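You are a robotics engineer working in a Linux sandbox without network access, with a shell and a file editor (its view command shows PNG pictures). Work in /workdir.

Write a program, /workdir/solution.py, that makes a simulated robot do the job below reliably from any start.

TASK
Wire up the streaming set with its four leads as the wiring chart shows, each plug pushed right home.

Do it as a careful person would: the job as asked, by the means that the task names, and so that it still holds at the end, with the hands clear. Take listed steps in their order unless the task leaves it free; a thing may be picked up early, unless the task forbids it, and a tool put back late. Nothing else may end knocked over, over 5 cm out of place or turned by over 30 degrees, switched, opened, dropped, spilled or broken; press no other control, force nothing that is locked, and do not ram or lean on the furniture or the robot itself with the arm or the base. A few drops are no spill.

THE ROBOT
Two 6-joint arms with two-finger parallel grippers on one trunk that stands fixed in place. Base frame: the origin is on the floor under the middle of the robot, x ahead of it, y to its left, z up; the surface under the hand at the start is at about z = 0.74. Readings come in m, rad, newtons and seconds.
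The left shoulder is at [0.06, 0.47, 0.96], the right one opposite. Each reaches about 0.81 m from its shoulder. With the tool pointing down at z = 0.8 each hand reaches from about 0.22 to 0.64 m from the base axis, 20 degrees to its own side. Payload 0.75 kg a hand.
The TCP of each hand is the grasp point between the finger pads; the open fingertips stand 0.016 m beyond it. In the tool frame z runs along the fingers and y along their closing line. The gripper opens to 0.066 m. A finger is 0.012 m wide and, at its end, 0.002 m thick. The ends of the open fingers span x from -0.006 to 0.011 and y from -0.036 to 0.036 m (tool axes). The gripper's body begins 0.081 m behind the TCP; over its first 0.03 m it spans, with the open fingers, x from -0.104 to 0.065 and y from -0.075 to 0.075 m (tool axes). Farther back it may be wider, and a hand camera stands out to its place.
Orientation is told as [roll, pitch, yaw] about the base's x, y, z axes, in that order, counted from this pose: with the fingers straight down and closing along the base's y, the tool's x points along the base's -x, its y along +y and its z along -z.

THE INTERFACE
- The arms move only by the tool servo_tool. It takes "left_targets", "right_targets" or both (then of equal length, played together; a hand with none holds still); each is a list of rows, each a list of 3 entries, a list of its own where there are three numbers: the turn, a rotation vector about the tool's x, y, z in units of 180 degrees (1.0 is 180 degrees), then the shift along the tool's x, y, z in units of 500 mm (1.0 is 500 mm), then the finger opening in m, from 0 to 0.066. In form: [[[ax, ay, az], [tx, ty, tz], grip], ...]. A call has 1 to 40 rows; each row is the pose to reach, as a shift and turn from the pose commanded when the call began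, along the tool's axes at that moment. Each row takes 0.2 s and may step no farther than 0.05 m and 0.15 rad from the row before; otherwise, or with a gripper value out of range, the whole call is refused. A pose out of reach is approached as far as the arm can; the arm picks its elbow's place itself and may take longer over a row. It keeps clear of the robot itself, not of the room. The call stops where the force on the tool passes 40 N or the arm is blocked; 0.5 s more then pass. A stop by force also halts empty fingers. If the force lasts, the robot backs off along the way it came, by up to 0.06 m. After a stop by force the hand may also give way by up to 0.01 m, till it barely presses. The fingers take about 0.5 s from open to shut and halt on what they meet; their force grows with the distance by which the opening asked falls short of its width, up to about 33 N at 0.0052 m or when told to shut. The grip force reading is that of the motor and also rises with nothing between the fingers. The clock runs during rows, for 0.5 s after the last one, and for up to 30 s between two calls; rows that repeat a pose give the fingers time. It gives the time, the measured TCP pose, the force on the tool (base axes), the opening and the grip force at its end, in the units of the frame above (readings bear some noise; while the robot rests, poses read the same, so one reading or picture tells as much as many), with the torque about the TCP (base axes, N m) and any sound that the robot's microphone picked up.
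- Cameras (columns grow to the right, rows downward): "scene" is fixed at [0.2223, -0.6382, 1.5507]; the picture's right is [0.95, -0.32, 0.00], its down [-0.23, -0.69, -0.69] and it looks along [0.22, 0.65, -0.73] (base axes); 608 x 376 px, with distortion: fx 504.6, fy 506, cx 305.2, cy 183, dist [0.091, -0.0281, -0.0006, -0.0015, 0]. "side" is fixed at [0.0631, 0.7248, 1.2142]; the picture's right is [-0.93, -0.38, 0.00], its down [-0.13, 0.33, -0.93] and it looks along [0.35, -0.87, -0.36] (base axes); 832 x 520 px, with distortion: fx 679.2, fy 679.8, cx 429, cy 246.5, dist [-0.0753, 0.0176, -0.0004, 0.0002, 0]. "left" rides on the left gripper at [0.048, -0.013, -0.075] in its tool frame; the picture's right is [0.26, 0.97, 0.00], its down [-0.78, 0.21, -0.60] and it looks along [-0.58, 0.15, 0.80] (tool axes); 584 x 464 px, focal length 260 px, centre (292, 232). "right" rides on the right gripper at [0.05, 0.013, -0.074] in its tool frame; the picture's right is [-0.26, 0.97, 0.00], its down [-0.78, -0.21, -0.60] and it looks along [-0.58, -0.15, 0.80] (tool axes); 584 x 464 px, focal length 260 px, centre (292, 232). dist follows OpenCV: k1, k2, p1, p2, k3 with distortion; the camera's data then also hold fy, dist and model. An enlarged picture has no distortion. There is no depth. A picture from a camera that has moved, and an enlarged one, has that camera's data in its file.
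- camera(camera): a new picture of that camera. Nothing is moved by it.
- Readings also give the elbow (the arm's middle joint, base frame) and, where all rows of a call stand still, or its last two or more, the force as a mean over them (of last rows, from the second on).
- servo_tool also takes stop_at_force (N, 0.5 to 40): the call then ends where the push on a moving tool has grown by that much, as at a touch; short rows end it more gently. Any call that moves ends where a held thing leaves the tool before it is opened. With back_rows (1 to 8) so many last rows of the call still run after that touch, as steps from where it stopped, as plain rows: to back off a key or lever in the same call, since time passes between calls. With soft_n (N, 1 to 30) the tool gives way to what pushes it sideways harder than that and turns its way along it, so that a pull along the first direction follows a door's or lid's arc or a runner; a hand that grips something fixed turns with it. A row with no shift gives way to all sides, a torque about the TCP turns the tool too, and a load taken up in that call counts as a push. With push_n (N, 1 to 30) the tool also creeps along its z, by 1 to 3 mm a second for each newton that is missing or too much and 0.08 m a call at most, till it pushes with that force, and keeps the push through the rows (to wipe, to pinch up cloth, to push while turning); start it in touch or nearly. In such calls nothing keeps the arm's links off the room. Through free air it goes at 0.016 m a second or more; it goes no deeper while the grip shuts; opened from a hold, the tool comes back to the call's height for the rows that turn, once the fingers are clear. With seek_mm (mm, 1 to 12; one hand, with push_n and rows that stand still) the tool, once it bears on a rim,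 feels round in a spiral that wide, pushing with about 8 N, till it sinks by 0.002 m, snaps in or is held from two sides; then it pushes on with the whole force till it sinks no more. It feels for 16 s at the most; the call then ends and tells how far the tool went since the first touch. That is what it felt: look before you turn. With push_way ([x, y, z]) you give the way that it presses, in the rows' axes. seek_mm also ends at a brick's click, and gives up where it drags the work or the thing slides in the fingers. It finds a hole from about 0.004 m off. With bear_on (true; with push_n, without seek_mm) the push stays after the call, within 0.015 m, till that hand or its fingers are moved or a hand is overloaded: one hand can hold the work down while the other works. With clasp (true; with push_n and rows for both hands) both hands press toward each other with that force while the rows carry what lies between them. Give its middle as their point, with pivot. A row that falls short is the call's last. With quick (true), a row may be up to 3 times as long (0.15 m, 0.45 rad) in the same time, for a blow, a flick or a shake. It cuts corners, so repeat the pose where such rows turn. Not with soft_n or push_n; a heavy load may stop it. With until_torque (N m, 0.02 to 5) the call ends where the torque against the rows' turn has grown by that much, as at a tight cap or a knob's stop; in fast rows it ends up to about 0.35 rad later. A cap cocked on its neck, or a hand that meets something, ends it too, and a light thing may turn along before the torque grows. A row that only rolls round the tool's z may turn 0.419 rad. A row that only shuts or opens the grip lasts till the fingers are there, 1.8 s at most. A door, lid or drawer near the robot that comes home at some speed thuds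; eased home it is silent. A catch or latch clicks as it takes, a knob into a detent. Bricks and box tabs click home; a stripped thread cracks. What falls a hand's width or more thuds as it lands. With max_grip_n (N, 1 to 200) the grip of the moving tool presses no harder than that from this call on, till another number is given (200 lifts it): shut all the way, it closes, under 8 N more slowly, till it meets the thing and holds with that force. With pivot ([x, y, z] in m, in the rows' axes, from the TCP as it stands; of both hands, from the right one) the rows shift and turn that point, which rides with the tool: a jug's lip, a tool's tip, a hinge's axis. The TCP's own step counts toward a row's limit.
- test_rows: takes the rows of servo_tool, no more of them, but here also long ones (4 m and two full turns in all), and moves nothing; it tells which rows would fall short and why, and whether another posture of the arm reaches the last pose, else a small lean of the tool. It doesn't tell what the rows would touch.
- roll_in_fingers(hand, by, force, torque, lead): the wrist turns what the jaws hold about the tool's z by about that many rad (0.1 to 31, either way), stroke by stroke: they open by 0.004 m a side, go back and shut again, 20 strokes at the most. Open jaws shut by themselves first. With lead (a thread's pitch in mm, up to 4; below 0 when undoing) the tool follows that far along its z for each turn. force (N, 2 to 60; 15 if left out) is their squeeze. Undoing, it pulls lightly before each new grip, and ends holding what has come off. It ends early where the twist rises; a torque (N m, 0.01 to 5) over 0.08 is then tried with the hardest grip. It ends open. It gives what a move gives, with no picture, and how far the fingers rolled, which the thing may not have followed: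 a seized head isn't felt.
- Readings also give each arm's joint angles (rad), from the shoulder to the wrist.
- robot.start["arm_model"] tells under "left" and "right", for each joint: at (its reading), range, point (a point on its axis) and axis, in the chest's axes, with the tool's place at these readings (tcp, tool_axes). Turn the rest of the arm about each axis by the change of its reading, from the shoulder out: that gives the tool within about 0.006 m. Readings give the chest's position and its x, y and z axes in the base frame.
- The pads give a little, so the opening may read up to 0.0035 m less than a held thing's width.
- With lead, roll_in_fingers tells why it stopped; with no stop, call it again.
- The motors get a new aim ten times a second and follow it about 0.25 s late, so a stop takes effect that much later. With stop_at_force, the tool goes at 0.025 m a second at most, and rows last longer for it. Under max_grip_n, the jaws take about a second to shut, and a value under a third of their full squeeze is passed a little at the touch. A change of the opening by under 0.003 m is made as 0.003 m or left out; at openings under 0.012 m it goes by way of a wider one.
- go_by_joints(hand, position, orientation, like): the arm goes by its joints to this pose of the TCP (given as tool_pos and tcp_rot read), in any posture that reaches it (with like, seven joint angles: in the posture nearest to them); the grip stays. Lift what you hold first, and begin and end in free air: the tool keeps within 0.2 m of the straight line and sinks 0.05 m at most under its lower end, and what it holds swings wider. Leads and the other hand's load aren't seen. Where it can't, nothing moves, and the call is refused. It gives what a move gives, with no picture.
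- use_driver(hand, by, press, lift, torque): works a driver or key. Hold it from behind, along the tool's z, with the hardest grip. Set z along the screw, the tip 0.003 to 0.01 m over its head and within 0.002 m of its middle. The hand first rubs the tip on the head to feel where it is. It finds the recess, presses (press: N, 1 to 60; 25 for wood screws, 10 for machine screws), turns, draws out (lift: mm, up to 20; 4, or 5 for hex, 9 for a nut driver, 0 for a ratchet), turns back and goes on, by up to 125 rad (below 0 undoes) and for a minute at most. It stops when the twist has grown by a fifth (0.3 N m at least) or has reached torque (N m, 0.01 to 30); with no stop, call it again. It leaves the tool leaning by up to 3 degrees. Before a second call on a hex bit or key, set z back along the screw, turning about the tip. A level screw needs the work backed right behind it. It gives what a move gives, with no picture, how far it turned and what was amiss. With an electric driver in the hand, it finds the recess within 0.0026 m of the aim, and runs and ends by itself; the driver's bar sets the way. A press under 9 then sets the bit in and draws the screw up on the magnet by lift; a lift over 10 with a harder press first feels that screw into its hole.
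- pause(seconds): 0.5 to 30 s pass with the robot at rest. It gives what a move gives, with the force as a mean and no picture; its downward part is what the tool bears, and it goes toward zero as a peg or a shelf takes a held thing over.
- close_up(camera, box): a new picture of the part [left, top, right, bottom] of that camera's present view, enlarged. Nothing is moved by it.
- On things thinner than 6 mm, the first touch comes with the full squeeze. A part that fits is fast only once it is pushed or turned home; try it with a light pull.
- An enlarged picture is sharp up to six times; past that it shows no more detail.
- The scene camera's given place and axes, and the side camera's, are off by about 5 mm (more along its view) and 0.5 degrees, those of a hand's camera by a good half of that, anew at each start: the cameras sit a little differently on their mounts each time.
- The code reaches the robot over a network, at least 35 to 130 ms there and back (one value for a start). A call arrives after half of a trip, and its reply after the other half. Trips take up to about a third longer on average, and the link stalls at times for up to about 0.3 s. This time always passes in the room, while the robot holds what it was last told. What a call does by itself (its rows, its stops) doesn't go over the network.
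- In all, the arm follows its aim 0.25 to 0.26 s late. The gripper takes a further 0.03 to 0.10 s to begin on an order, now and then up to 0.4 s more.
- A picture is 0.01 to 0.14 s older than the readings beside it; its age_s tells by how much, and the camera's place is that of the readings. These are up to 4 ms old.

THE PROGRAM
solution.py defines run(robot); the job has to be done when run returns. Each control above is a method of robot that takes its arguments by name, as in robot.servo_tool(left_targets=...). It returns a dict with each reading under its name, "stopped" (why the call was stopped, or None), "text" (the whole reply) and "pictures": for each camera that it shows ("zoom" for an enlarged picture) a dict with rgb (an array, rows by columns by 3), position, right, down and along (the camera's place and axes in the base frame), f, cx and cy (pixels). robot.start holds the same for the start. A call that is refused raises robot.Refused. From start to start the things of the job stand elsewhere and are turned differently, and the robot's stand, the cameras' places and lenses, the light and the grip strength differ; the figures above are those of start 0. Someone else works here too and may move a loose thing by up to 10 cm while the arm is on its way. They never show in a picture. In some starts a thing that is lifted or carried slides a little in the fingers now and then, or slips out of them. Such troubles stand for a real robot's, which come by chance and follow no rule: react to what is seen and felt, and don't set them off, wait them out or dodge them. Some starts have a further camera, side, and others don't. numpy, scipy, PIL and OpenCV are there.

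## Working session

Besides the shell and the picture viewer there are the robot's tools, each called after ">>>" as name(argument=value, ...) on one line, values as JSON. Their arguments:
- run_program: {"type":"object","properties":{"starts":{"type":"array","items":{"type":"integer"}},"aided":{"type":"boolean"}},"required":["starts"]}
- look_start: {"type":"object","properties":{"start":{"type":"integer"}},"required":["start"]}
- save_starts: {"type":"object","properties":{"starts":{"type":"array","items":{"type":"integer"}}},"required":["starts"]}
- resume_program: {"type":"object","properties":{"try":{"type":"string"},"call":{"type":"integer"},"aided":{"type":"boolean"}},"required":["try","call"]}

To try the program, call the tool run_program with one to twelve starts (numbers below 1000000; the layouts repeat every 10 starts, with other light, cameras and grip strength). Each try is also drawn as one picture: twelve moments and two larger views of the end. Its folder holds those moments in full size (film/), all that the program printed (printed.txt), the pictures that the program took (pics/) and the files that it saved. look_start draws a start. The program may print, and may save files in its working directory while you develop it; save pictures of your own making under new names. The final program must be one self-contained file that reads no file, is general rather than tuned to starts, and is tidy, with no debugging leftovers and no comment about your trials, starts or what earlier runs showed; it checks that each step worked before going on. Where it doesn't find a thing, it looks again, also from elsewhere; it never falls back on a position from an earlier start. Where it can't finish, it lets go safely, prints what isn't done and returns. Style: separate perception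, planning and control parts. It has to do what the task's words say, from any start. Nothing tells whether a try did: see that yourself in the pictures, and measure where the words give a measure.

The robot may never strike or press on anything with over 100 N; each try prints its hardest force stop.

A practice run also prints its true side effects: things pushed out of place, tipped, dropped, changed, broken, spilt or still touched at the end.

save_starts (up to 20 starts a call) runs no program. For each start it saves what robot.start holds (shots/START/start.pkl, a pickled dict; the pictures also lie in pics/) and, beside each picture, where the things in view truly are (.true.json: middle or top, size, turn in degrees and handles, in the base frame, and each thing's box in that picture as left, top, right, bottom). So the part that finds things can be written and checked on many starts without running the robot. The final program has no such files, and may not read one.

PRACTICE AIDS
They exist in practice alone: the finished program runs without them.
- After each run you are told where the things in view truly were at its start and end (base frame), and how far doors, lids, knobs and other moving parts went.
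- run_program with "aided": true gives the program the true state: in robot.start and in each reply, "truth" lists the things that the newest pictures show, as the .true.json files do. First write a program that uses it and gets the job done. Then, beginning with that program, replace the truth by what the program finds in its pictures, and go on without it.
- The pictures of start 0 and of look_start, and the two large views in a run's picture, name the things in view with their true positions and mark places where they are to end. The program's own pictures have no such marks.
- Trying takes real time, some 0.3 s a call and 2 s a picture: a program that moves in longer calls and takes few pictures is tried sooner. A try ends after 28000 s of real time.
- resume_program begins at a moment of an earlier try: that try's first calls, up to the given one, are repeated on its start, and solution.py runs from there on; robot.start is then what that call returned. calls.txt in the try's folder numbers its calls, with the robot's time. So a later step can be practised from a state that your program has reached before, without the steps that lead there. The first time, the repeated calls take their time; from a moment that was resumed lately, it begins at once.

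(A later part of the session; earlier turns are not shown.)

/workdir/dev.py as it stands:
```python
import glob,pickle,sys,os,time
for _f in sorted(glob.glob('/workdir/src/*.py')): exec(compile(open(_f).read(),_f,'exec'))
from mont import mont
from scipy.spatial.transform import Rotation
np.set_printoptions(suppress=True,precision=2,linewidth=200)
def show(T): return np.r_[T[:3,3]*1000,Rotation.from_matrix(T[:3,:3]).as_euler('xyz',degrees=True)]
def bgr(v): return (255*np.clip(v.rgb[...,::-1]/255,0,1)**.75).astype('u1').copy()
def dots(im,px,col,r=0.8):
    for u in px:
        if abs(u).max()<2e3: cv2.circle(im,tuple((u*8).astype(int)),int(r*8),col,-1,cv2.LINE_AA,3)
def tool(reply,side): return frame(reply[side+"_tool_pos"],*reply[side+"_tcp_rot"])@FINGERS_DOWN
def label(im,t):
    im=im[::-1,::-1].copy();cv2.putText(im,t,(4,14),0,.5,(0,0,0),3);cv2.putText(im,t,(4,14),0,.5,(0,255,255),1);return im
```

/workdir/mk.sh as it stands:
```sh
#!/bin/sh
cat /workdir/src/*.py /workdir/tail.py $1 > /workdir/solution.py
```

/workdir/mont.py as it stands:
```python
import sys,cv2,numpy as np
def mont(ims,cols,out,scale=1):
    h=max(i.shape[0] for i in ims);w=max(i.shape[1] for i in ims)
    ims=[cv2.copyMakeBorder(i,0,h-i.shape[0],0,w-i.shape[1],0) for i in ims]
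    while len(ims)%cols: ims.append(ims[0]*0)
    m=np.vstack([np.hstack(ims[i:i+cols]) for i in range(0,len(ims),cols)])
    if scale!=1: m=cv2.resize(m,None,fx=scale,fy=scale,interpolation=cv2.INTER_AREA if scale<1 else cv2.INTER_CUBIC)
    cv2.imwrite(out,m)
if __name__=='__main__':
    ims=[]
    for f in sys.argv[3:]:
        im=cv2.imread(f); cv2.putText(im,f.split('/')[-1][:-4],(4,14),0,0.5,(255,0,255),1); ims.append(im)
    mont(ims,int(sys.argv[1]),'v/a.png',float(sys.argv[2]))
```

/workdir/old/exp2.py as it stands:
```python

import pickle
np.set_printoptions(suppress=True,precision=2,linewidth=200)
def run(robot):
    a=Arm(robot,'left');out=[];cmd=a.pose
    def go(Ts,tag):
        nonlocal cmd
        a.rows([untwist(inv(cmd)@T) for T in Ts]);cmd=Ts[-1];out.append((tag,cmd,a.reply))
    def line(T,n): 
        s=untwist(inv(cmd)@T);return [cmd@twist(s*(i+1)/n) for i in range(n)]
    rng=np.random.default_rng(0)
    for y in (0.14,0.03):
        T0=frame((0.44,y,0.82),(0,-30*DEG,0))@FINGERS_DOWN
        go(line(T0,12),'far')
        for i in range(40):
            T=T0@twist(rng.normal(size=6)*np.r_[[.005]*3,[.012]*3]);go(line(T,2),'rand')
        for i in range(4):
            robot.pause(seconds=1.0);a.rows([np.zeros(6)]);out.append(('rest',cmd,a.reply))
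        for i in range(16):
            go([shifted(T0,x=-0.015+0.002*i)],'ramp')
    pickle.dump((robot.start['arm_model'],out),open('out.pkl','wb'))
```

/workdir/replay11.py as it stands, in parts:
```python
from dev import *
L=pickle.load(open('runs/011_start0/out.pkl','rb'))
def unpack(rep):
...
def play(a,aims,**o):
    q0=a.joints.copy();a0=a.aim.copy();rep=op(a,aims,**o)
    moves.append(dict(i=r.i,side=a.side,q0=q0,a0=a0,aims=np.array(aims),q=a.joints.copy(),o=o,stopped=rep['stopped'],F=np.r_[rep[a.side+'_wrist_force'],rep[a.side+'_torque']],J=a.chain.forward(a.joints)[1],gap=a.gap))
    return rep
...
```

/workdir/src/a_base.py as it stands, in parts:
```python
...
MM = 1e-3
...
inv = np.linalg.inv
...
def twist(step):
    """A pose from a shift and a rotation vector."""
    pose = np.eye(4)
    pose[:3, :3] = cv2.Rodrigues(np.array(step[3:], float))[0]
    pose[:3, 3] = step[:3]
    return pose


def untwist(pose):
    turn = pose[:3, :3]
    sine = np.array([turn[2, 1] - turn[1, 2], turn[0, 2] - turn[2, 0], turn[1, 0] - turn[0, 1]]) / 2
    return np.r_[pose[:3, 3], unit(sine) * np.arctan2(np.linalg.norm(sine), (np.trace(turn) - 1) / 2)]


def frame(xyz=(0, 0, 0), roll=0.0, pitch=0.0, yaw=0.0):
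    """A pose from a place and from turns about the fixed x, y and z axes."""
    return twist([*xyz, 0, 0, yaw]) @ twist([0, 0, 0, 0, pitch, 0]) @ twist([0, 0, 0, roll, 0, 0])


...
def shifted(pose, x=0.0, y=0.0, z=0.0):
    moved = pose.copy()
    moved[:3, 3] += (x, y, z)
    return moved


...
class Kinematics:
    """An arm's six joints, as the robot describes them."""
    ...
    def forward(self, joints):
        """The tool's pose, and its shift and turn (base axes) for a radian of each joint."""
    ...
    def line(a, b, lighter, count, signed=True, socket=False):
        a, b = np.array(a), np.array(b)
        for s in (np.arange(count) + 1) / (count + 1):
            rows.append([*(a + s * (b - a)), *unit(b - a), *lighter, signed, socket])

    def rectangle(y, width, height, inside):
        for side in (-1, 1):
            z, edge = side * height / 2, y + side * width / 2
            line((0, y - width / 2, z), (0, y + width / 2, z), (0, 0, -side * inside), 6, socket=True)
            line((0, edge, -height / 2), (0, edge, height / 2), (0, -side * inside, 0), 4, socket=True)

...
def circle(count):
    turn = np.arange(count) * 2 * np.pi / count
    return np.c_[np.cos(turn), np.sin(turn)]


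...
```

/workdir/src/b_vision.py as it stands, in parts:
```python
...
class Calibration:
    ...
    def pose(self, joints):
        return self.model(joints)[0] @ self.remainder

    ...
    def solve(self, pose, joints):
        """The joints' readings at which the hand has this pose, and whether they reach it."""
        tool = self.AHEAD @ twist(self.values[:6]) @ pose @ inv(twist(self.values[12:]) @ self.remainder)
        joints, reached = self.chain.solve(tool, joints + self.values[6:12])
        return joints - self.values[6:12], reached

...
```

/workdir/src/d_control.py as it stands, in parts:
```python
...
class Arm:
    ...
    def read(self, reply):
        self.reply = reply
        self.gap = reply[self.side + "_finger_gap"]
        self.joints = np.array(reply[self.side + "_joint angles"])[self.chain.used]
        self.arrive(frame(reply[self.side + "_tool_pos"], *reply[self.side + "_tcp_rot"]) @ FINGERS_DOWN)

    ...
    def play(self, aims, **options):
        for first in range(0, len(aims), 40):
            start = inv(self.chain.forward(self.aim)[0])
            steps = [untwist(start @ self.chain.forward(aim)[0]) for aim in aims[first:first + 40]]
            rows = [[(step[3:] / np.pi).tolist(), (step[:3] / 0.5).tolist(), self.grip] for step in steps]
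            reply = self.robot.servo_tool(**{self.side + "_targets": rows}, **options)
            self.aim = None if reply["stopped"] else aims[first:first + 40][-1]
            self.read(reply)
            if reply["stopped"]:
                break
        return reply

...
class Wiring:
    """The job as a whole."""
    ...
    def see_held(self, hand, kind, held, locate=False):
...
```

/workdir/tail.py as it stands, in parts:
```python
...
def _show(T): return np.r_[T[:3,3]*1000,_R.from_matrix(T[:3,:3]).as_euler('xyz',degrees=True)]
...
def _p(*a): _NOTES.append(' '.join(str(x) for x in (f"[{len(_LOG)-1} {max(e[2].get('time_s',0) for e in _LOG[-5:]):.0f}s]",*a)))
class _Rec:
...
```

View /workdir/v/a.png

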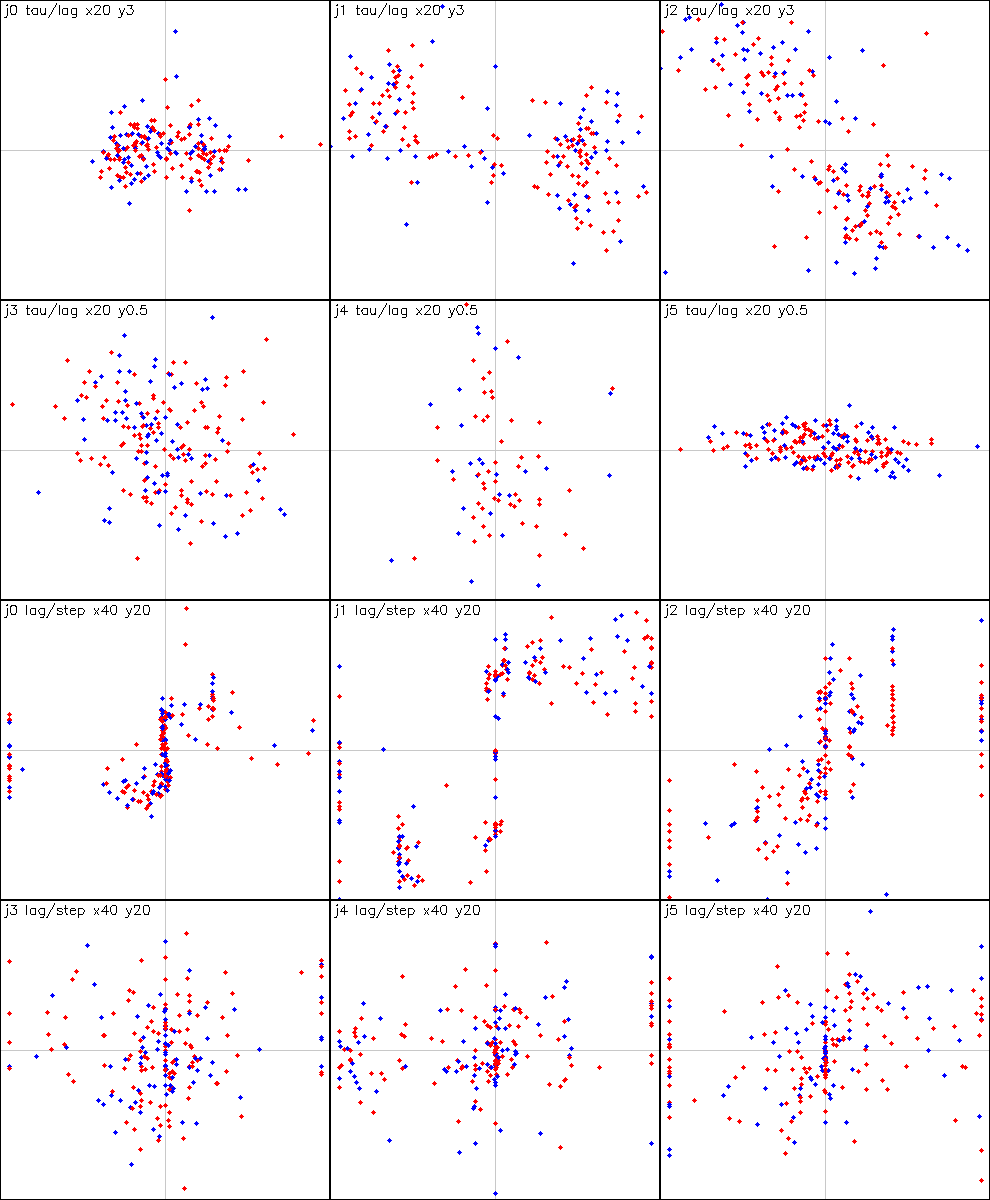

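```bash
cd /workdir; cat > t3.py <<'EOF'
from dev import *
L=pickle.load(open('runs/011_start0/out.pkl','rb'))
st=L[0][2];ch={s:Kinematics(st,s) for s in('left','right')}
cmd={s:tool(st,s) for s in ch};q={s:np.array(st[s+'_joint angles'])[ch[s].used] for s in ch};aim=dict(q)
M=[];seg={'left':0,'right':0}
for i,(n,k,r) in enumerate(L):
    if n!='servo_tool':continue
    s='left' if 'left_targets' in k else 'right';rows=k[s+'_targets']
    A=[aim[s]]
    for row in rows: 
        c=cmd[s]@twist([*np.array(row[1])*.5,*np.array(row[0])*np.pi]);A.append(ch[s].solve(c,A[-1])[0])
    cmd[s]=c;q0=q[s];P=tool(r,s);q[s]=ch[s].solve(P,np.array(r[s+'_joint angles'])[ch[s].used])[0]
    aim[s]=A[-1]
    if r['stopped'] or 'push_n' in k: cmd[s]=P;aim[s]=q[s];seg[s]+=1;continue
    M.append(dict(i=i,side=s,A=np.array(A),q0=q0,q=q[s],F=np.r_[r[s+'_wrist_force'],r[s+'_torque']],J=ch[s].forward(q[s])[1],seg=seg[s],qr=np.array(r[s+'_joint angles'])[ch[s].used]))
ims=[]
def plot(x,y,t,xl,yl,c=None):
    im=np.full((300,330,3),255,'u1')
    cv2.line(im,(165,0),(165,300),(200,200,200));cv2.line(im,(0,150),(330,150),(200,200,200))
    for i,(a,b) in enumerate(zip(x,y)):
        cv2.circle(im,(int(165+160*a/xl),int(150-145*b/yl)),2,(255,0,0) if c is None or c[i] else (0,0,255),-1)
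    cv2.putText(im,f'{t} x{xl:g} y{yl:g}',(4,14),0,.45,(0,0,0));cv2.rectangle(im,(0,0),(329,299),0);return im
lag=np.array([m['A'][-1]-m['q'] for m in M]);tau=np.array([m['J'].T@m['F'] for m in M]);side=[m['side']=='left' for m in M]
dq=np.array([m['q']-m['q0'] for m in M])
for m,l,t,d in list(zip(M,lag,tau,dq))[24:75]: print(m['i'],m['side'][0],m['seg'],(l*1e3).round(1),t,(d*1e3).round(0))
for j in range(6):
    ims.append(plot(lag[:,j]*1e3,tau[:,j],f'j{j} tau/lag',30,3 if j<3 else 1,side))
for j in range(6): ims.append(plot(np.clip(dq[:,j]*1e3,-39,39),lag[:,j]*1e3,f'j{j} lag/step',40,30,side))
mont(ims,3,'v/a.png')
EOF
python3 t3.py
```

```text
43 r 0 [-4.4  3.2 -1.1 -9.8 -7.5  0.4] [ 0.19 -0.01  1.25  0.26  0.83  0.06] [-22.  36. -49.  11. -13. -27.]
45 r 0 [-5.1  4.7 -4.1 -5.9 -5.4  0.6] [-0.51  0.33  2.19  0.26  1.41  0.05] [-12.   8. -16.   3.  -5. -22.]
46 r 0 [ 4.9  0.8  2.9 -9.2 -5.6  6.2] [-0.2  -0.26 -0.23 -0.1   0.03 -0.02] [ 2.  2. -6. -3.  5. -5.]
47 r 0 [  3.4 -21.    8.1  -9.2  -2.1   8.8] [ 0.53  0.49 -1.67 -0.16 -1.28 -0.03] [ 0. -0. 11.  6. -9.  2.]
51 r 1 [-1.7 -0.1  0.6  0.5  0.5  1. ] [ 0.6  -0.3  -0.34  0.14 -0.17 -0.01] [ 2.  0. -1. -1. -0. -1.]
52 r 1 [  0.2 -12.7 -12.1  10.2   3.4   7.7] [-0.19  1.62  0.71 -0.15 -0.25 -0.04] [  87. -241. -119.  347.  615.  -79.]
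54 r 1 [-2.7 -2.8 -4.1  3.5  8.8  2.5] [ 0.09 -0.32 -1.99  0.08 -1.16  0.04] [-227. -406.  627.   17. -238. -216.]
56 r 1 [ 4.  15.8 -0.4 14.7  7.4  0.2] [ 0.31 -0.84 -0.86 -0.12 -0.2  -0.01] [ 201.  311.  152. -690. -483. 1018.]
59 r 1 [ -1.   14.1 -10.5   8.    4.7  -4.8] [-0.53  0.19  1.65  0.17  0.99 -0.04] [-50. 109. -30. -60. -73.  49.]
60 r 1 [  0.8  -8.8 -11.7  13.2   9.2 -10.3] [ 0.46  1.3   0.79  0.3  -0.17  0.02] [-1. -1. -9. -8.  1. -0.]
62 r 1 [  1.6  14.2  -8.6  18.2   4.  -13.3] [-0.14 -0.46  0.78  0.12  0.61 -0.01] [  0.  36.  -1. -35. -24.  39.]
63 r 1 [  1.8  13.1  -8.2  19.    4.7 -14.1] [-0.49 -0.28  1.07  0.14  0.74  0.03] [-0.  1. -0. -1. -1.  1.]
64 r 1 [  3.1 -12.4   4.3   5.3   3.2  -4.7] [ 0.39  0.67 -0.94 -0.03 -0.88  0.03] [ -0. -70.   3.  72.  57. -85.]
66 r 1 [ 2.1 16.2 -1.3 12.7  3.5 -5. ] [ 0.1  -0.97 -0.84 -0.14 -0.17 -0.03] [  46.   68. -218.   89.  -26. -381.]
69 r 1 [ -1.2  14.9 -15.4   7.5   4.1  -3.1] [-0.58  0.28  1.84  0.19  1.16  0.05] [-32.  37. -47.  37.  -2. -56.]
70 r 1 [ 0.5 -7.9 -9.6  2.9  1.2  4.9] [0.13 1.51 0.93 0.23 0.11 0.02] [ -0.  -1. -11.  -1.   7.  -2.]
71 r 1 [  5.   -7.2   1.6  12.    1.6 -11. ] [ 0.16  0.46 -1.2  -0.15 -0.85  0.01] [  6.   1.   6. -12.  -5.  23.]
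73 r 1 [ -1.9  11.6 -11.9   7.8   5.6  -0.4] [-0.19  0.24  1.61  0.13  0.98 -0.05] [-18.  14. -26.  36.   6. -59.]
74 r 1 [ -0.4 -12.6  -6.8  -0.7   1.6   5.7] [ 0.52  1.59  1.12  0.27  0.1  -0.01] [-0.  0. -2.  2.  6.  4.]
75 r 1 [  0.1 -14.5   2.4  -0.    4.1   4. ] [ 0.53  0.38 -1.68 -0.18 -1.16 -0.05] [ 1. -3.  5. -7. -8.  8.]
83 r 4 [41.6  0.7  0.   3.7 17.2  4.9] [ 1.83  2.17  1.74  0.64  0.21 -0.06] [-42.  -1.  -0.  -4. -17.  -5.]
84 r 4 [ 57.5 -18.3  25.7  16.8  -7.9  -0.6] [ 0.97  0.78 -1.6   0.05 -1.39  0.08] [ -0. -48.   2.   3.  65. -11.]
86 r 4 [ 51.6 -10.4  21.8  25.2   5.5  -3.9] [ 1.46  1.09 -1.44  0.11 -1.58 -0.03] [  6.  -8.   4.  -8. -13.   3.]
87 r 4 [54.  15.8  0.  31.4  5.5  6.9] [ 0.08  0.68  2.3  -0.01  1.7  -0.05] [ 111.  -69. -404.  525.  715. -199.]
89 r 4 [54.3  0.4 14.9 21.7  7.5  2.7] [ 0.04 -0.12 -1.86  0.05 -1.19  0.09] [-226. -397.  628.   11. -235. -224.]
91 r 4 [61.6 10.1 17.3 33.6 -4.5  7.4] [-0.64 -0.13  0.53 -0.06  0.57 -0.01] [ 352.  664. -536. -531. -185.  818.]
94 r 4 [59.5 10.7 13.7 37.9 -1.4  3. ] [ 0.51 -0.21  0.62  0.23  0.58 -0.02] [-43.  84. -46. -24. -69.  11.]
95 r 4 [69.5  8.6 27.6 33.9 -4.4  0.5] [-0.22 -1.05 -0.59 -0.18 -0.07  0.01] [ 2.  0.  2. 12. 11. -4.]
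96 r 4 [ 68.5   6.3  29.7  28.7 -10.6  -0.4] [-0.19 -0.5  -0.34 -0.05 -0.04  0.03] [ 5.  0.  1. -1.  1. -1.]
98 r 4 [67.2 11.  22.  29.9 -3.   8.7] [-0.07 -0.98 -0.56 -0.15 -0.02 -0.03] [ -0.  28.   7. -14. -34.  15.]
99 r 4 [59.   7.4  9.1 35.9 -1.3  6.8] [-0.58  0.11  1.24  0.08  1.02 -0.03] [-2.  1. -1. -1.  6.  5.]
100 r 4 [ 70.2 -14.2  13.   31.2  -4.    5. ] [-0.02  1.23  0.69  0.18  0.12  0.04] [ -0.  -0. -11.   7.   5.  -4.]
101 r 4 [ 69.4 -13.8  13.4  33.4  -4.5   4.3] [-0.1   0.21  0.46  0.13  0.25  0.05] [ 1. -0. -0. -2.  1.  1.]
102 r 4 [ 66.1 -20.   21.4  35.   -1.1  -5.3] [ 0.93  0.72 -1.11  0.09 -1.36  0.06] [  0. -50.   4.  17.  47. -24.]
107 r 5 [-0.1 -0.2  0.4 -0.1 -0.2 -0. ] [ 0.35 -0.53 -0.41  0.   -0.11  0.  ] [ 0.  0. -0.  0.  0.  0.]
108 r 5 [ 2.   6.2 -3.9  6.6 -1.1 -7.1] [0.21 0.99 2.63 0.06 1.83 0.09] [  37.   46. -514.  525.  652. -400.]
110 r 5 [ -4.8 -13.6  10.4   0.6  -1.4 -10.1] [ 0.07  0.1  -1.8   0.05 -1.25  0.08] [-224. -396.  622.   12. -233. -222.]
112 r 5 [ 3.5  8.9 13.2 -1.6 -4.6  2.8] [-0.18 -1.55 -1.33 -0.37 -0.04 -0.01] [ 184.  248.  255. -658. -411. 1257.]
115 r 5 [-5.4  8.8 -1.2 -2.1 -3.2  4.1] [-0.2  -0.1   1.13  0.13  0.73 -0.05] [-54.  92.  -5. -72. -89.  49.]
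117 r 5 [-2.5  8.8  8.7 -3.6 -7.3  9.7] [-0.65 -0.74  0.38 -0.05  0.62  0.04] [ -0.  39.   6. -29. -25.  33.]
118 r 5 [ -1.1 -11.8   0.9 -11.   -5.2  14. ] [-0.3   1.76  1.38  0.18  0.2  -0.06] [-1. -4. -8.  8. -2. -1.]
119 r 5 [ 6.2 11.7 12.7 -5.7  0.9  5.9] [ 0.23 -0.9  -0.73 -0.01 -0.19  0.07] [  1.   1.   5. -13.  -1.  12.]
120 r 5 [ 3.5  9.8 14.3 -4.6 -4.3  7.9] [ 0.32 -1.42 -1.09 -0.19 -0.23 -0.02] [ 3.  2. -2. -1.  5. -2.]
121 r 5 [  3.  -15.   13.    1.1  -4.   -1.3] [ 0.23  1.14 -0.54 -0.   -0.81  0.02] [ -0. -76.   4.  48.  60. -66.]
123 r 5 [-3.4 10.9  8.2 -5.5 -3.9  9.2] [ 0.15 -1.1  -0.92 -0.1  -0.18 -0.01] [-104.  -51.   15.  -30. -313. -632.]
126 r 5 [-6.8  7.9 -3.6 -1.5 -2.2 -0.1] [-0.38  0.05  1.5   0.16  0.74  0.05] [-23.  37. -53.  45.   6. -61.]
127 r 5 [ -5.5 -15.8   1.1  -3.4  -5.8   2.5] [ 0.05  0.97 -0.4  -0.03 -0.31 -0.01] [ -2.  -0.  -6.   3.  -1. -10.]
128 r 5 [  6.6 -13.7   8.7  -3.3  -1.9   7.1] [-0.01  0.2  -1.58 -0.2  -0.71 -0.01] [-0. -4.  9. -6. -4.  2.]
130 r 5 [-5.1  7.4 -4.6 -3.9 -0.1  3.5] [-0.01  0.1   1.54  0.26  0.71  0.09] [-12.  14. -26.  30.  -1. -37.]
131 r 5 [ -3.4 -15.9  -1.8 -12.   -3.9  11.4] [ 0.51  1.54  0.67  0.15 -0.13 -0.02] [-0. -1. -4.  2.  8. -2.]
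132 r 5 [  6.6 -13.7  12.  -11.9  -2.6  10.4] [-0.14  0.27 -1.39 -0.16 -0.7   0.01] [ 1. -0.  3. -5. -6.  6.]
```

View /workdir/v/a.png

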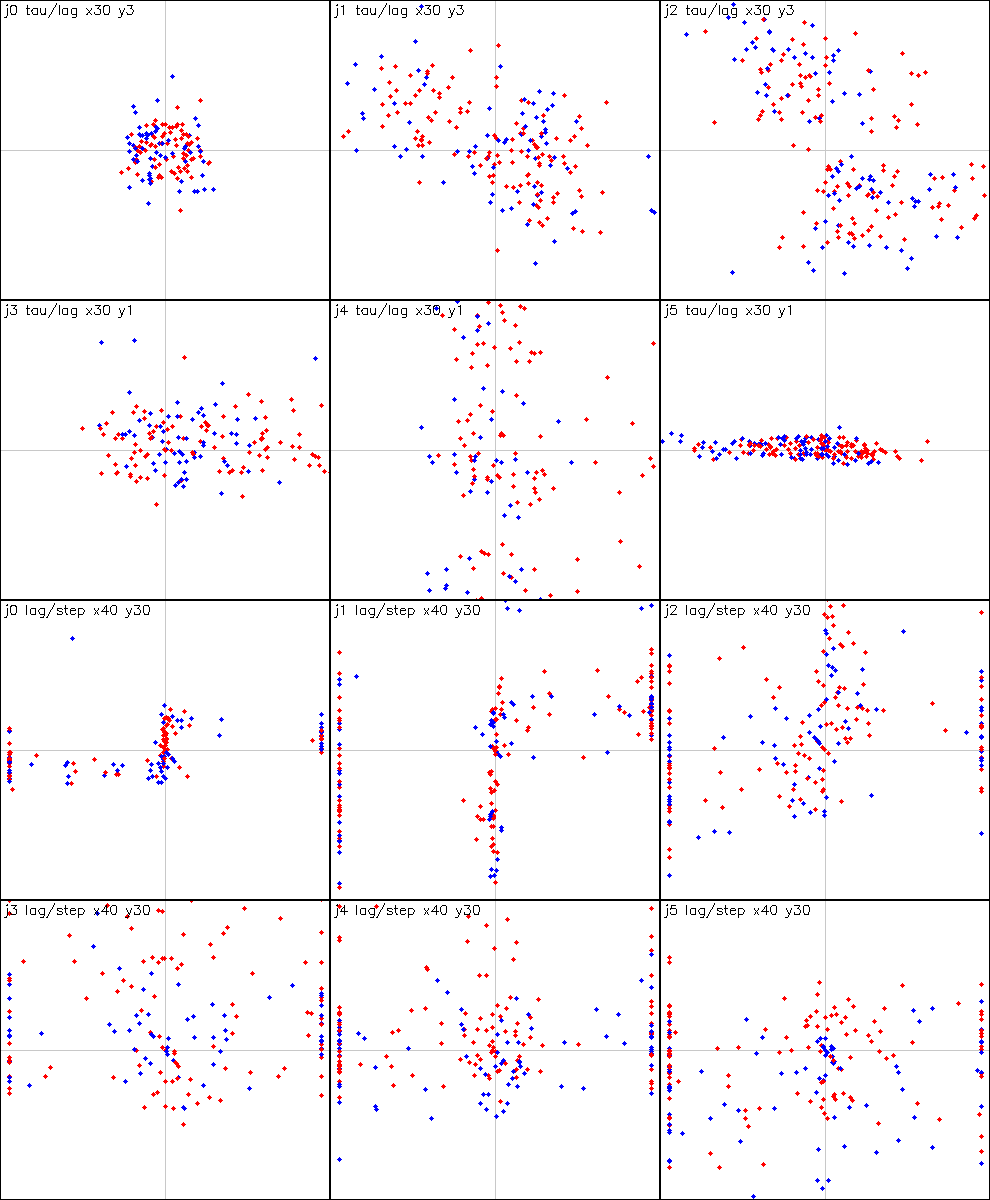

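```bash
cd /workdir; cat > exp1.py <<'EOF'

def _restore(robot,call):
    snaps=_pk.load(open('/workdir/state11.pkl','rb'))[1];s=snaps[call]
    st=dict(robot.start);L=_pk.load(open('/workdir/runs/011_start0/out.pkl','rb'))
    first=dict(L[0][2]);first['pictures']={k:{**p,'rgb':cv2.imdecode(p['rgb'],1)} for k,p in first['pictures'].items()}
    robot.start=first
    w=Wiring(robot);h=w.hands[s['side']=='right'];c=h.calibration
    h.mount=s['mount'];c.values=s['values'];c.cov=s['cov'];c.sightings=s['sightings'];c.remainder=s['remainder']
    h.arm.aim=s['aim'];h.arm.grip=0.0;h.arm.read(robot.pause(seconds=0.5))
    return w,h,s['kind'],s['held']
def run(robot):
    robot=_Rec(robot)
    try:
        w,h,kind,held=_restore(robot,68)
        def mv(tag,*rows):
            P=h.arm.pose;q=h.arm.joints
            r=robot.servo_tool(right_targets=[[[0,0,0],(np.array(x)*MM/.5).tolist(),0.0] for x in rows]);h.arm.read(r)
            d=untwist(inv(P)@h.arm.pose)*1e3
            _p(tag,d.round(2).tolist(),((h.arm.joints-q)*1e3).round(1),r['right_wrist_force'])
            return r
        way=(inv(h.pose)[:3,:3]@[1,0,0]);_p(way.tolist())
        r=mv('back',-10*way,-20*way,-30*way);_p(r['text'])
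        for i in range(4): mv('still',0*way)
        for i in range(14): mv('1mm',way)
        for i in range(5): mv('3mm',way,2*way,3*way)
        for i in range(4):
            mv('b20',*[-way*k for k in (5,10,15,20,20)]);mv('f20',*[way*k for k in (5,10,15,20,20)])
        for i in range(3):
            mv('b20',*[-way*k for k in (5,10,15,20,20)]);mv('slow20',*[way*k for k in range(1,21)])
    finally:
        _pk.dump(_LOG,open('out.pkl','wb'));open('notes.txt','w').write('\n'.join(_NOTES)+'\n')
EOF
./mk.sh exp1.py
```

```text
(no output)
```

>>> resume_program(try="011_start0", call=68)

```text
start 0: the program ran to its end; ended at 141 s after 39 calls; force stops 0; side effects: stream data plug a is still touched; picture: runs/012_start0/film.png
truly, at the start (base frame, m): video lead middle [0.271, 0.126, 0.743]; video plug middle [0.389, 0.165, 0.745], turned -85.0 degrees; video plug middle [0.394, 0.109, 0.745], turned -85.0 degrees; network lead middle [0.326, 0.031, 0.743]; network plug middle [0.452, 0.03, 0.746], turned -104.0 degrees; network plug middle [0.438, -0.025, 0.746], turned -104.0 degrees; sound lead middle [0.303, -0.119, 0.745]; sound plug middle [0.408, -0.071, 0.745], turned -84.0 degrees; sound plug middle [0.436, -0.112, 0.745], turned -79.0 degrees; usb lead middle [0.299, -0.157, 0.743]; usb plug middle [0.424, -0.178, 0.745], turned -108.0 degrees; usb plug middle [0.396, -0.226, 0.745], turned -110.0 degrees; game cartridge middle [0.325, 0.365, 0.748], turned -6.0 degrees; portable drive middle [0.455, 0.365, 0.748], turned 5.0 degrees; brown postal box right front ear middle [0.288, 0.469, 0.741], turned to -0.0 degrees (shut 90.0, open 0.0); brown postal box right side middle [0.378, 0.469, 0.741], turned to 0.0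 degrees (shut 90.0, open 0.0)
truly, at the end (base frame, m): video lead middle [0.271, 0.126, 0.743]; video plug middle [0.389, 0.165, 0.745], turned -85.0 degrees; video plug middle [0.394, 0.109, 0.745], turned -85.0 degrees; network lead middle [0.326, 0.031, 0.743]; network plug middle [0.452, 0.03, 0.746], turned -104.0 degrees; network plug middle [0.438, -0.025, 0.746], turned -104.0 degrees; sound lead middle [0.34, -0.066, 0.742]; sound plug middle [0.471, -0.058, 0.746], turned -97.0 degrees; sound plug middle [0.449, -0.119, 0.745], turned -96.0 degrees; usb lead middle [0.307, -0.132, 0.754]; usb plug middle [0.437, -0.1, 0.787], turned -89.0 degrees; usb plug middle [0.399, -0.228, 0.745], turned -121.0 degrees; game cartridge middle [0.325, 0.365, 0.748], turned -6.0 degrees; portable drive middle [0.455, 0.365, 0.748], turned 5.0 degrees; brown postal box right front ear middle [0.288, 0.469, 0.741], turned to -0.0 degrees (shut 90.0, open 0.0); brown postal box right side middle [0.378, 0.469, 0.741], turned to 0.0 degrees (shut 90.0, open 0.0)
truly, parts that move: brown postal box right front ear turns from 90 (shut) to 0 (open) degrees: -0 at the start, -0 to -0 on the way, -0 at the end; brown postal box right side turns from 90 (shut) to 0 (open) degrees: 0 at the start, 0 to 0 on the way, 0 at the end
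```

```bash
cd /workdir; cut -c1-200 runs/012_start0/notes.txt
```

```text
[1 89s] [-0.8821518877702698, -0.01208274398777925, 0.47080999798334033]
[2 90s] back [33.05, -3.28, -3.23, 18.17, 14.04, -5.17] [ 49.3 -18.6  87.1 -44.5 -11.6  98.7] [3.6, 5.8, -2.8]
[2 90s] time_s: 90.2
left_tool_pos: [0.3224, 0.3292, 0.9834]
left_tcp_rot: [-0.028, -0.023, 0.045]
left_wrist_force: [1.7, -0.5, 0.2]
left_torque: [0.04, 0.01, 0.03]
left_finger_gap: 0.066
left_grasp_force: 0.1
left_joint angles: [0.483, -0.187, 0.0, 2.037, 0.014, 1.258, 0.525]
left_elbow: [0.062, 0.469, 1.2659]
right_tool_pos: [0.4036, -0.0995, 0.7949]
right_tcp_rot: [-0.002, -0.484, 0.044]
right_wrist_force: [3.6, 5.8, -2.8]
right_torque: [-0.09, 0.02, 0.0]
right_finger_gap: 0.0148
right_grasp_force: 32.8
right_joint angles: [0.97, 0.611, 0.0, 1.689, -0.665, 0.648, 1.426]
right_elbow: [0.185, -0.288, 1.1719]
right joints allow a turn about the tool's z of: [1.571, -4.363]
chest position: [0.0, -0.0002, 0.96]
chest axes: [[1.0, 0.0, 0.0], [0.0, 1.0, 0.0], [0.0, 0.0, 1.0]]
[3 91s] still [0.1, -0.2, -0.05, 0.0, -0.0, 0.0] [-0.1 -0.5  1.1 -0.4 -0.5  0.5] [3.4, 4.9, -2.5]
[4 92s] still [0.04, 0.0, -0.14, 0.0, -0.0, 0.0] [ 0.2 -0.4  0.3  0.1  0.2  0.1] [3.9, 5.0, -3.1]
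[5 92s] still [0.04, 0.0, -0.14, 0.0, -0.0, 0.0] [ 0.2 -0.4  0.3  0.1  0.2  0.1] [4.7, 4.7, -3.2]
[6 93s] still [0.0, 0.0, 0.0, 0.0, -0.0, 0.0] [ 0. -0.  0.  0. -0. -0.] [3.8, 4.5, -3.2]
[7 94s] 1mm [0.04, 0.0, -0.14, -0.46, 1.0, -0.89] [-0.3 -0.5  0.1  2.1 -0.1 -2.9] [1.9, 2.7, -2.4]
[8 95s] 1mm [-0.05, -0.0, -0.09, 0.46, 0.0, 0.89] [ 0.1 -0.  -0.4  0.2  0.8  0.7] [1.5, 0.2, -2.6]
[9 96s] 1mm [-0.13, -0.0, -0.04, 0.0, 0.0, 0.0] [-0.2 -0.1 -0.3  0.3  0.2 -0.5] [0.7, 0.8, -2.2]
[10 96s] 1mm [0.17, 0.21, -0.09, -1.39, -0.01, -2.66] [ 0.3 -0.4  0.8 -0.  -1.6 -2.3] [-1.8, -1.5, -1.8]
[11 97s] 1mm [-0.41, 0.09, -0.12, 0.0, -0.0, -0.0] [-0.4 -0.  -1.3  1.1  0.8 -1.7] [-2.7, -1.4, -1.7]
[12 98s] 1mm [-1.26, 0.05, -0.02, -2.0, -3.0, 0.0] [-1.5 -0.5 -0.4 -3.5 -2.4  1.1] [-2.3, -1.7, -1.1]
[13 99s] 1mm [-1.43, -0.06, 0.08, -0.0, 0.0, 0.0] [-2.4  0.5 -3.7  2.8  1.4 -5.6] [-2.8, -1.6, -1.3]
[14 99s] 1mm [-1.05, -0.45, 0.1, -0.0, 0.0, 0.0] [-2.4 -0.3 -1.2  1.5  0.1 -3.8] [-2.3, -1.8, 0.1]
[15 100s] 1mm [-2.0, 1.43, -0.64, -5.0, -1.0, -0.0] [-1.7 -0.2 -5.7  4.8 -1.2 -7.5] [-2.5, -3.8, -1.7]
[16 101s] 1mm [-1.97, 0.93, -0.42, -3.53, -2.01, 0.87] [-1.8 -0.1 -4.6  1.8 -0.9 -3.9] [-3.7, -3.7, -0.5]
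[17 102s] 1mm [-0.63, -0.93, 0.21, 2.0, -0.0, -0.0] [-1.9 -0.3  0.1 -0.1  1.3 -1.6] [-2.7, -3.6, 1.0]
[18 102s] 1mm [-1.51, 0.55, -0.21, -1.53, -2.01, 0.87] [-1.2  0.3 -3.7  0.1  0.3 -1.5] [-2.5, -2.8, -0.2]
[19 103s] 1mm [-1.51, 0.75, -0.2, -2.06, -1.02, 1.75] [-1.4  0.6 -4.6  2.4  0.4 -2.9] [-3.4, -4.1, 0.3]
[20 104s] 1mm [-1.48, -0.06, -0.0, -0.0, -0.0, -0.0] [-2.4  0.4 -3.8  3.1  1.6 -5.8] [-3.9, -4.6, 1.0]
[21 105s] 3mm [-2.19, 0.39, 0.84, -0.0, -0.0, -0.0] [-3.5  3.8 -8.7  4.4  2.3 -8.4] [-3.8, -4.8, 1.0]
[22 106s] 3mm [-2.91, -0.54, 0.87, -0.0, -0.0, -0.0] [ -5.9   2.3  -7.2   4.8   1.2 -10.8] [-3.9, -4.8, 0.9]
[23 108s] 3mm [-2.32, 0.34, 2.27, 0.47, 1.99, 0.91] [ -5.3   7.9 -12.4   7.5   2.  -11.4] [-3.3, -4.1, 0.7]
[24 109s] 3mm [-2.66, -0.03, 0.97, -2.0, -2.0, -0.03] [-4.8  2.7 -6.1  1.  -1.8 -6.3] [-4.2, -5.2, 1.7]
[25 110s] 3mm [-2.65, -0.05, 1.42, 1.06, 2.02, -1.74] [ -5.4   5.4 -11.4   8.5   3.9 -15.4] [-4.4, -4.7, 1.2]
[26 111s] b20 [17.59, -3.13, 0.33, 14.0, 6.0, 0.03] [ 24.2  -6.2  47.2 -30.8  -6.9  60.6] [3.2, 4.0, -3.2]
[27 113s] f20 [-18.14, 2.69, 0.16, -13.06, -7.01, 1.73] [-25.5   7.5 -48.   28.7   6.7 -58.3] [-4.3, -5.4, 0.3]
[28 115s] b20 [18.22, -2.52, -0.14, 13.06, 8.01, -1.73] [ 25.5  -6.6  46.7 -26.7  -6.2  56.5] [4.4, 6.0, -3.7]
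[29 116s] f20 [-17.69, 2.51, 0.13, -13.06, -7.01, 1.73] [-25.1   6.9 -46.   27.5   5.8 -56.4] [-4.1, -4.2, 0.9]
[30 118s] b20 [17.37, -2.45, -0.23, 13.06, 7.01, -1.73] [ 24.6  -6.5  44.7 -26.7  -5.3  55.1] [3.9, 4.9, -2.8]
[31 119s] f20 [-17.32, 3.23, 0.04, -13.06, -9.01, 1.72] [-22.8   7.8 -46.5  23.6   6.  -51.2] [-4.7, -5.4, 1.3]
[32 121s] b20 [18.29, -3.22, -0.31, 12.59, 9.01, -2.61] [ 24.3  -8.4  49.5 -25.5  -7.7  54.1] [4.9, 5.3, -3.4]
[33 122s] f20 [-18.34, 2.68, -0.66, -12.59, -9.01, 2.61] [-24.5   5.5 -46.7  25.7   7.7 -54.3] [-4.2, -4.6, 1.0]
[34 124s] b20 [17.32, -2.98, 0.44, 12.59, 8.01, -2.61] [ 22.9  -5.7  45.4 -25.8  -7.4  52.5] [3.9, 5.1, -3.0]
[35 129s] slow20 [-17.38, 2.41, -0.13, -12.59, -7.01, 2.62] [-24.4   6.1 -44.8  27.    6.2 -54.4] [-4.2, -5.3, 2.0]
[36 130s] b20 [18.18, -2.43, 0.0, 12.6, 8.01, -2.61] [ 25.3  -6.2  46.3 -26.6  -6.7  55.5] [3.7, 4.7, -3.6]
[37 135s] slow20 [-17.98, 2.7, -0.62, -13.53, -9.0, 0.84] [-24.2   5.1 -45.1  25.1   5.9 -55. ] [-3.8, -4.2, -0.1]
[38 136s] b20 [17.4, -2.73, 0.17, 14.0, 9.0, 0.05] [ 23.6  -5.4  43.5 -23.6  -4.3  53.5] [3.4, 6.0, -3.2]
[39 141s] slow20 [-17.94, 3.3, 0.37, -14.0, -9.0, -0.05] [-24.2   8.7 -48.3  24.9   5.2 -55.5] [-4.2, -4.7, 1.2]
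```

```bash
cd /workdir; sed -n '1,/return w,h,s/p' exp1.py > restore.py; cat restore.py > exp2.py; cat >> exp2.py <<'EOF'
def run(robot):
    robot=_Rec(robot)
    try:
        w,h,kind,held=_restore(robot,68);a=h.arm
        def plug(): return _show(h.pose@held)
        seat=frame((0,-0.076+0.019,0.0))
        h.go(seat@frame((-0.03,0,0))@inv(held),stride=0.01)
        h.go(seat@frame((-0.012,0,0))@inv(held),stride=0.003)
        aim=a.aim.copy();cmd=a.chain.forward(aim)[0]
        def play(aims):
            nonlocal aim
            start=inv(a.chain.forward(aim)[0]);steps=[untwist(start@a.chain.forward(x)[0]) for x in aims]
            r=robot.servo_tool(right_targets=[[(s[3:]/np.pi).tolist(),(s[:3]/.5).tolist(),0.0] for s in steps]);a.read(r);aim=aims[-1]
            return r
        K=np.array([43,265,227,10,37,10.4])*np.array([1.5,1,1,2,1.5,1])
        def jac():
            P,J=a.chain.forward(a.joints);tip=(a.pose@held@frame((0.006,0,0)))[:3,3]-a.pose[:3,3]
            return J[:3]+np.cross(J[3:].T,tip).T,J
        def rep(t,r):
            W=np.r_[r['right_wrist_force'],r['right_torque']];J=jac()[1]
            _p(t,plug(),'lag',((aim-a.joints)*1e3).round(1),'W',W.round(2).tolist(),'tau',(-J.T@W).round(2).tolist(),r['stopped'])
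        ahead=(h.calibration.solve(shifted(h.pose,x=1e-3),a.joints)[0]-a.joints)
        for i in range(5): rep('fwd',play([aim+ahead*k for k in (.75,1.5,1.5)]))
        way=(a.pose@inv(h.pose))[:3,0];base=aim.copy()
        for f in (3,6,9,12,15,18,21,24,18,12,6,0):
            to=base+jac()[0].T@(way*f)/K
            rep(f'F{f}',play([aim+(to-aim)*k for k in (.33,.66,1,1)]))
            if f in(12,24): held2=w.see_held(h,kind,held)
    finally:
        _pk.dump(_LOG,open('out.pkl','wb'));open('notes.txt','w').write('\n'.join(_NOTES)+'\n')
EOF
./mk.sh exp2.py
```

```text
(no output)
```

>>> resume_program(try="011_start0", call=68)

```text
start 0: the program ran to its end; ended at 115 s after 23 calls; force stops 0; side effects: stream data plug a is still touched; picture: runs/013_start0/film.png
truly, at the start (base frame, m): video lead middle [0.271, 0.126, 0.743]; video plug middle [0.389, 0.165, 0.745], turned -85.0 degrees; video plug middle [0.394, 0.109, 0.745], turned -85.0 degrees; network lead middle [0.326, 0.031, 0.743]; network plug middle [0.452, 0.03, 0.746], turned -104.0 degrees; network plug middle [0.438, -0.025, 0.746], turned -104.0 degrees; sound lead middle [0.303, -0.119, 0.745]; sound plug middle [0.408, -0.071, 0.745], turned -84.0 degrees; sound plug middle [0.436, -0.112, 0.745], turned -79.0 degrees; usb lead middle [0.299, -0.157, 0.743]; usb plug middle [0.424, -0.178, 0.745], turned -108.0 degrees; usb plug middle [0.396, -0.226, 0.745], turned -110.0 degrees; game cartridge middle [0.325, 0.365, 0.748], turned -6.0 degrees; portable drive middle [0.455, 0.365, 0.748], turned 5.0 degrees; brown postal box right front ear middle [0.288, 0.469, 0.741], turned to -0.0 degrees (shut 90.0, open 0.0); brown postal box right side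 middle [0.378, 0.469, 0.741], turned to 0.0 degrees (shut 90.0, open 0.0)
truly, at the end (base frame, m): video lead middle [0.271, 0.126, 0.743]; video plug middle [0.389, 0.165, 0.745], turned -85.0 degrees; video plug middle [0.394, 0.109, 0.745], turned -85.0 degrees; network lead middle [0.326, 0.031, 0.743]; network plug middle [0.452, 0.03, 0.746], turned -104.0 degrees; network plug middle [0.438, -0.025, 0.746], turned -104.0 degrees; sound lead middle [0.34, -0.066, 0.742]; sound plug middle [0.471, -0.058, 0.746], turned -97.0 degrees; sound plug middle [0.449, -0.119, 0.745], turned -96.0 degrees; usb lead middle [0.293, -0.113, 0.753]; usb plug middle [0.402, -0.036, 0.775], turned -86.0 degrees; usb plug middle [0.4, -0.228, 0.745], turned -127.0 degrees; game cartridge middle [0.325, 0.365, 0.748], turned -6.0 degrees; portable drive middle [0.455, 0.365, 0.748], turned 5.0 degrees; brown postal box right front ear middle [0.288, 0.469, 0.741], turned to -0.0 degrees (shut 90.0, open 0.0); brown postal box right side middle [0.378, 0.469, 0.741], turned to 0.0 degrees (shut 90.0, open 0.0)
truly, parts that move: brown postal box right front ear turns from 90 (shut) to 0 (open) degrees: -0 at the start, -0 to -0 on the way, -0 at the end; brown postal box right side turns from 90 (shut) to 0 (open) degrees: 0 at the start, 0 to 0 on the way, 0 at the end
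```

```bash
cd /workdir; cut -c1-260 runs/013_start0/notes.txt
```

```text
[2 90s]   go right [-51.  -57.1  11.8   0.3 -27.6   0.2] err [-2.6 -0.2 -2.2 -0.5  0.2  0.5] F [-4.3, -5.0, 1.6] q [1.51, 0.7]
[3 92s]   go right [-33.  -57.1  11.8   0.3 -27.6   0.2] err [-0.7  0.4 -1.6 -0.2  0.3  0.2] F [-4.5, -4.2, 1.2] q [1.44, 0.71]
[4 94s] fwd [-11.4 -56.6  -1.5  -0.1   0.3  -0. ] lag [-6.   8.7 -5.5 -3.4 -0.   0.6] W [-4.5, -5.1, 1.2, 0.02, 0.0, -0.02] tau [0.28, -0.39, -1.94, -0.25, -1.15, -0.03] None
[5 95s] fwd [-10.3 -56.3  -1.9   0.1   0.3   0.1] lag [-5.8  9.4 -8.7 -4.   5.3  1.2] W [-4.9, -4.9, 0.2, 0.05, -0.05, 0.01] tau [0.02, -0.91, -2.23, -0.32, -1.11, -0.01] None
[6 96s] fwd [ -8.5 -56.5  -3.1  -0.    0.3   0.1] lag [-5.7  6.3 -6.9 -2.4  4.6 -0.3] W [-5.0, -5.0, 0.6, 0.05, -0.02, -0.01] tau [0.05, -0.73, -2.17, -0.34, -1.14, -0.03] None
[7 97s] fwd [ -7.6 -55.9  -3.    0.    0.4   0.2] lag [-6.3  6.3 -5.8 -6.8  4.   3.7] W [-4.4, -5.9, 0.9, 0.08, -0.01, -0.02] tau [0.66, -0.6, -2.16, -0.24, -1.25, -0.06] None
[8 98s] fwd [ -7.5 -55.7  -3.1  -0.1   0.5   0.1] lag [-9.1  7.3 -7.4 -6.3  1.1  0.6] W [-5.5, -6.0, 0.3, 0.05, -0.05, -0.01] tau [0.26, -1.05, -2.61, -0.34, -1.36, -0.03] None
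[9 100s] F3 [ -7.3 -55.7  -3.2  -0.3   0.4   0.3] lag [-27.3   4.4  -8.5 -21.6  -4.7   3.9] W [-10.0, -5.0, 1.3, 0.06, 0.07, -0.01] tau [-1.92, -0.89, -3.05, -0.92, -1.4, -0.04] None
[10 101s] F6 [ -7.1 -55.8  -3.3  -0.7   0.3   0.5] lag [-46.5   1.   -8.9 -34.4 -12.6   4.5] W [-13.1, -4.4, 2.1, -0.02, 0.2, -0.09] tau [-3.31, -0.82, -3.44, -1.33, -1.56, -0.08] None
[11 102s] F9 [ -7.1 -55.8  -3.6  -0.8   0.1   0.7] lag [-65.1  -0.3 -14.7 -46.2 -13.1   3.6] W [-19.4, -4.8, 3.1, 0.04, 0.33, -0.24] tau [-5.48, -0.97, -4.61, -2.16, -1.96, -0.24] None
[12 104s] F12 [ -7.  -55.8  -3.7  -1.    0.    0.9] lag [-83.6  -2.4 -17.4 -59.6 -17.1   4.3] W [-21.4, -4.4, 2.3, -0.05, 0.42, -0.24] tau [-6.43, -1.69, -5.3, -2.46, -2.11, -0.2] None
[13 104s]   held 1.0 [ 0.2 -0.  -0.1 -0.1 -0.2 -0.1] in set [ -6.2 -55.5  -3.8  -1.1  -0.2   0.8] []
[14 105s] F15 [ -6.8 -55.5  -3.8  -1.4  -0.4   1.4] lag [-104.1   -4.7  -22.5  -63.8  -18.7    1.4] W [-27.1, -5.4, 2.7, 0.13, 0.52, -0.2] tau [-8.33, -2.08, -6.56, -3.17, -2.37, -0.25] None
[15 107s] F18 [ -6.3 -55.4  -3.7  -1.5  -0.6   1.6] lag [-122.    -6.3  -26.1  -76.5  -19.1    2.1] W [-28.2, -2.6, 2.6, -0.09, 0.6, -0.36] tau [-9.73, -2.12, -6.29, -3.43, -2.15, -0.29] None
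[16 108s]    >> ['stopped in row 4 (right hand): the arm was blocked; the commanded pose is now the measured one']
[16 108s] F21 [ -4.6 -53.4  -2.3  -1.8  -1.3   2.3] lag [-142.9   -9.9  -25.3  -75.6  -19.4    0.6] W [0.1, -0.1, -0.8, -0.04, -0.02, -0.03] tau [0.11, -0.47, -0.28, -0.02, -0.08, -0.01] stopped in row 4 (right hand): the arm was blocked; the commanded pose is
[17 109s] F24 [ -4.2 -53.5  -2.4  -1.8  -1.5   2.6] lag [-160.9  -10.3  -31.8  -87.1  -15.5    0.3] W [-1.8, 3.7, 0.4, -0.04, 0.1, -0.16] tau [-2.05, 0.42, 0.64, -0.43, 0.51, -0.12] None
[18 109s]   held 0.99 [-3.2 -0.3 -1.3 -0.7  5.4 -1. ] in set [ -7.1 -53.8  -3.8  -2.6   3.8   1.3] []
[19 111s] F18 [-11.3 -51.4  -4.9  -1.6  -0.3   2.3] lag [-132.7   -7.2  -26.4  -80.8  -18.3    9.2] W [-1.0, -0.9, 0.1, 0.04, -0.04, 0.0] tau [-0.04, -0.1, -0.37, -0.07, -0.17, -0.02] None
[20 112s] F12 [-31.2 -36.1  -7.4  -1.    0.8   3.1] lag [-138.    -5.5  -19.8  -72.2  -22.6   -1.4] W [-0.5, -1.1, -0.3, 0.06, -0.03, -0.03] tau [0.24, -0.29, -0.43, -0.06, -0.2, -0.05] None
[21 112s]   held 1.0 [-3.  -0.3 -1.5 -0.5  5.2 -0.9] in set [-33.8 -36.6  -8.8  -1.6   6.    2.1] []
[22 114s] F6 [-49.5 -23.6 -11.3  -0.2   2.2   4. ] lag [-134.8   -3.   -18.2  -72.6  -12.9    1.4] W [0.8, 2.1, 1.5, -0.02, -0.02, -0.04] tau [-0.38, 1.19, 1.22, 0.1, 0.46, -0.03] None
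[23 115s] F0 [-72.4 -11.  -14.6   0.3   4.1   4.7] lag [-136.4   -1.   -11.4  -78.   -22.2    3.1] W [-0.4, 0.2, 1.1, 0.06, -0.01, -0.03] tau [-0.21, 0.66, 0.38, -0.04, 0.1, -0.05] None
```

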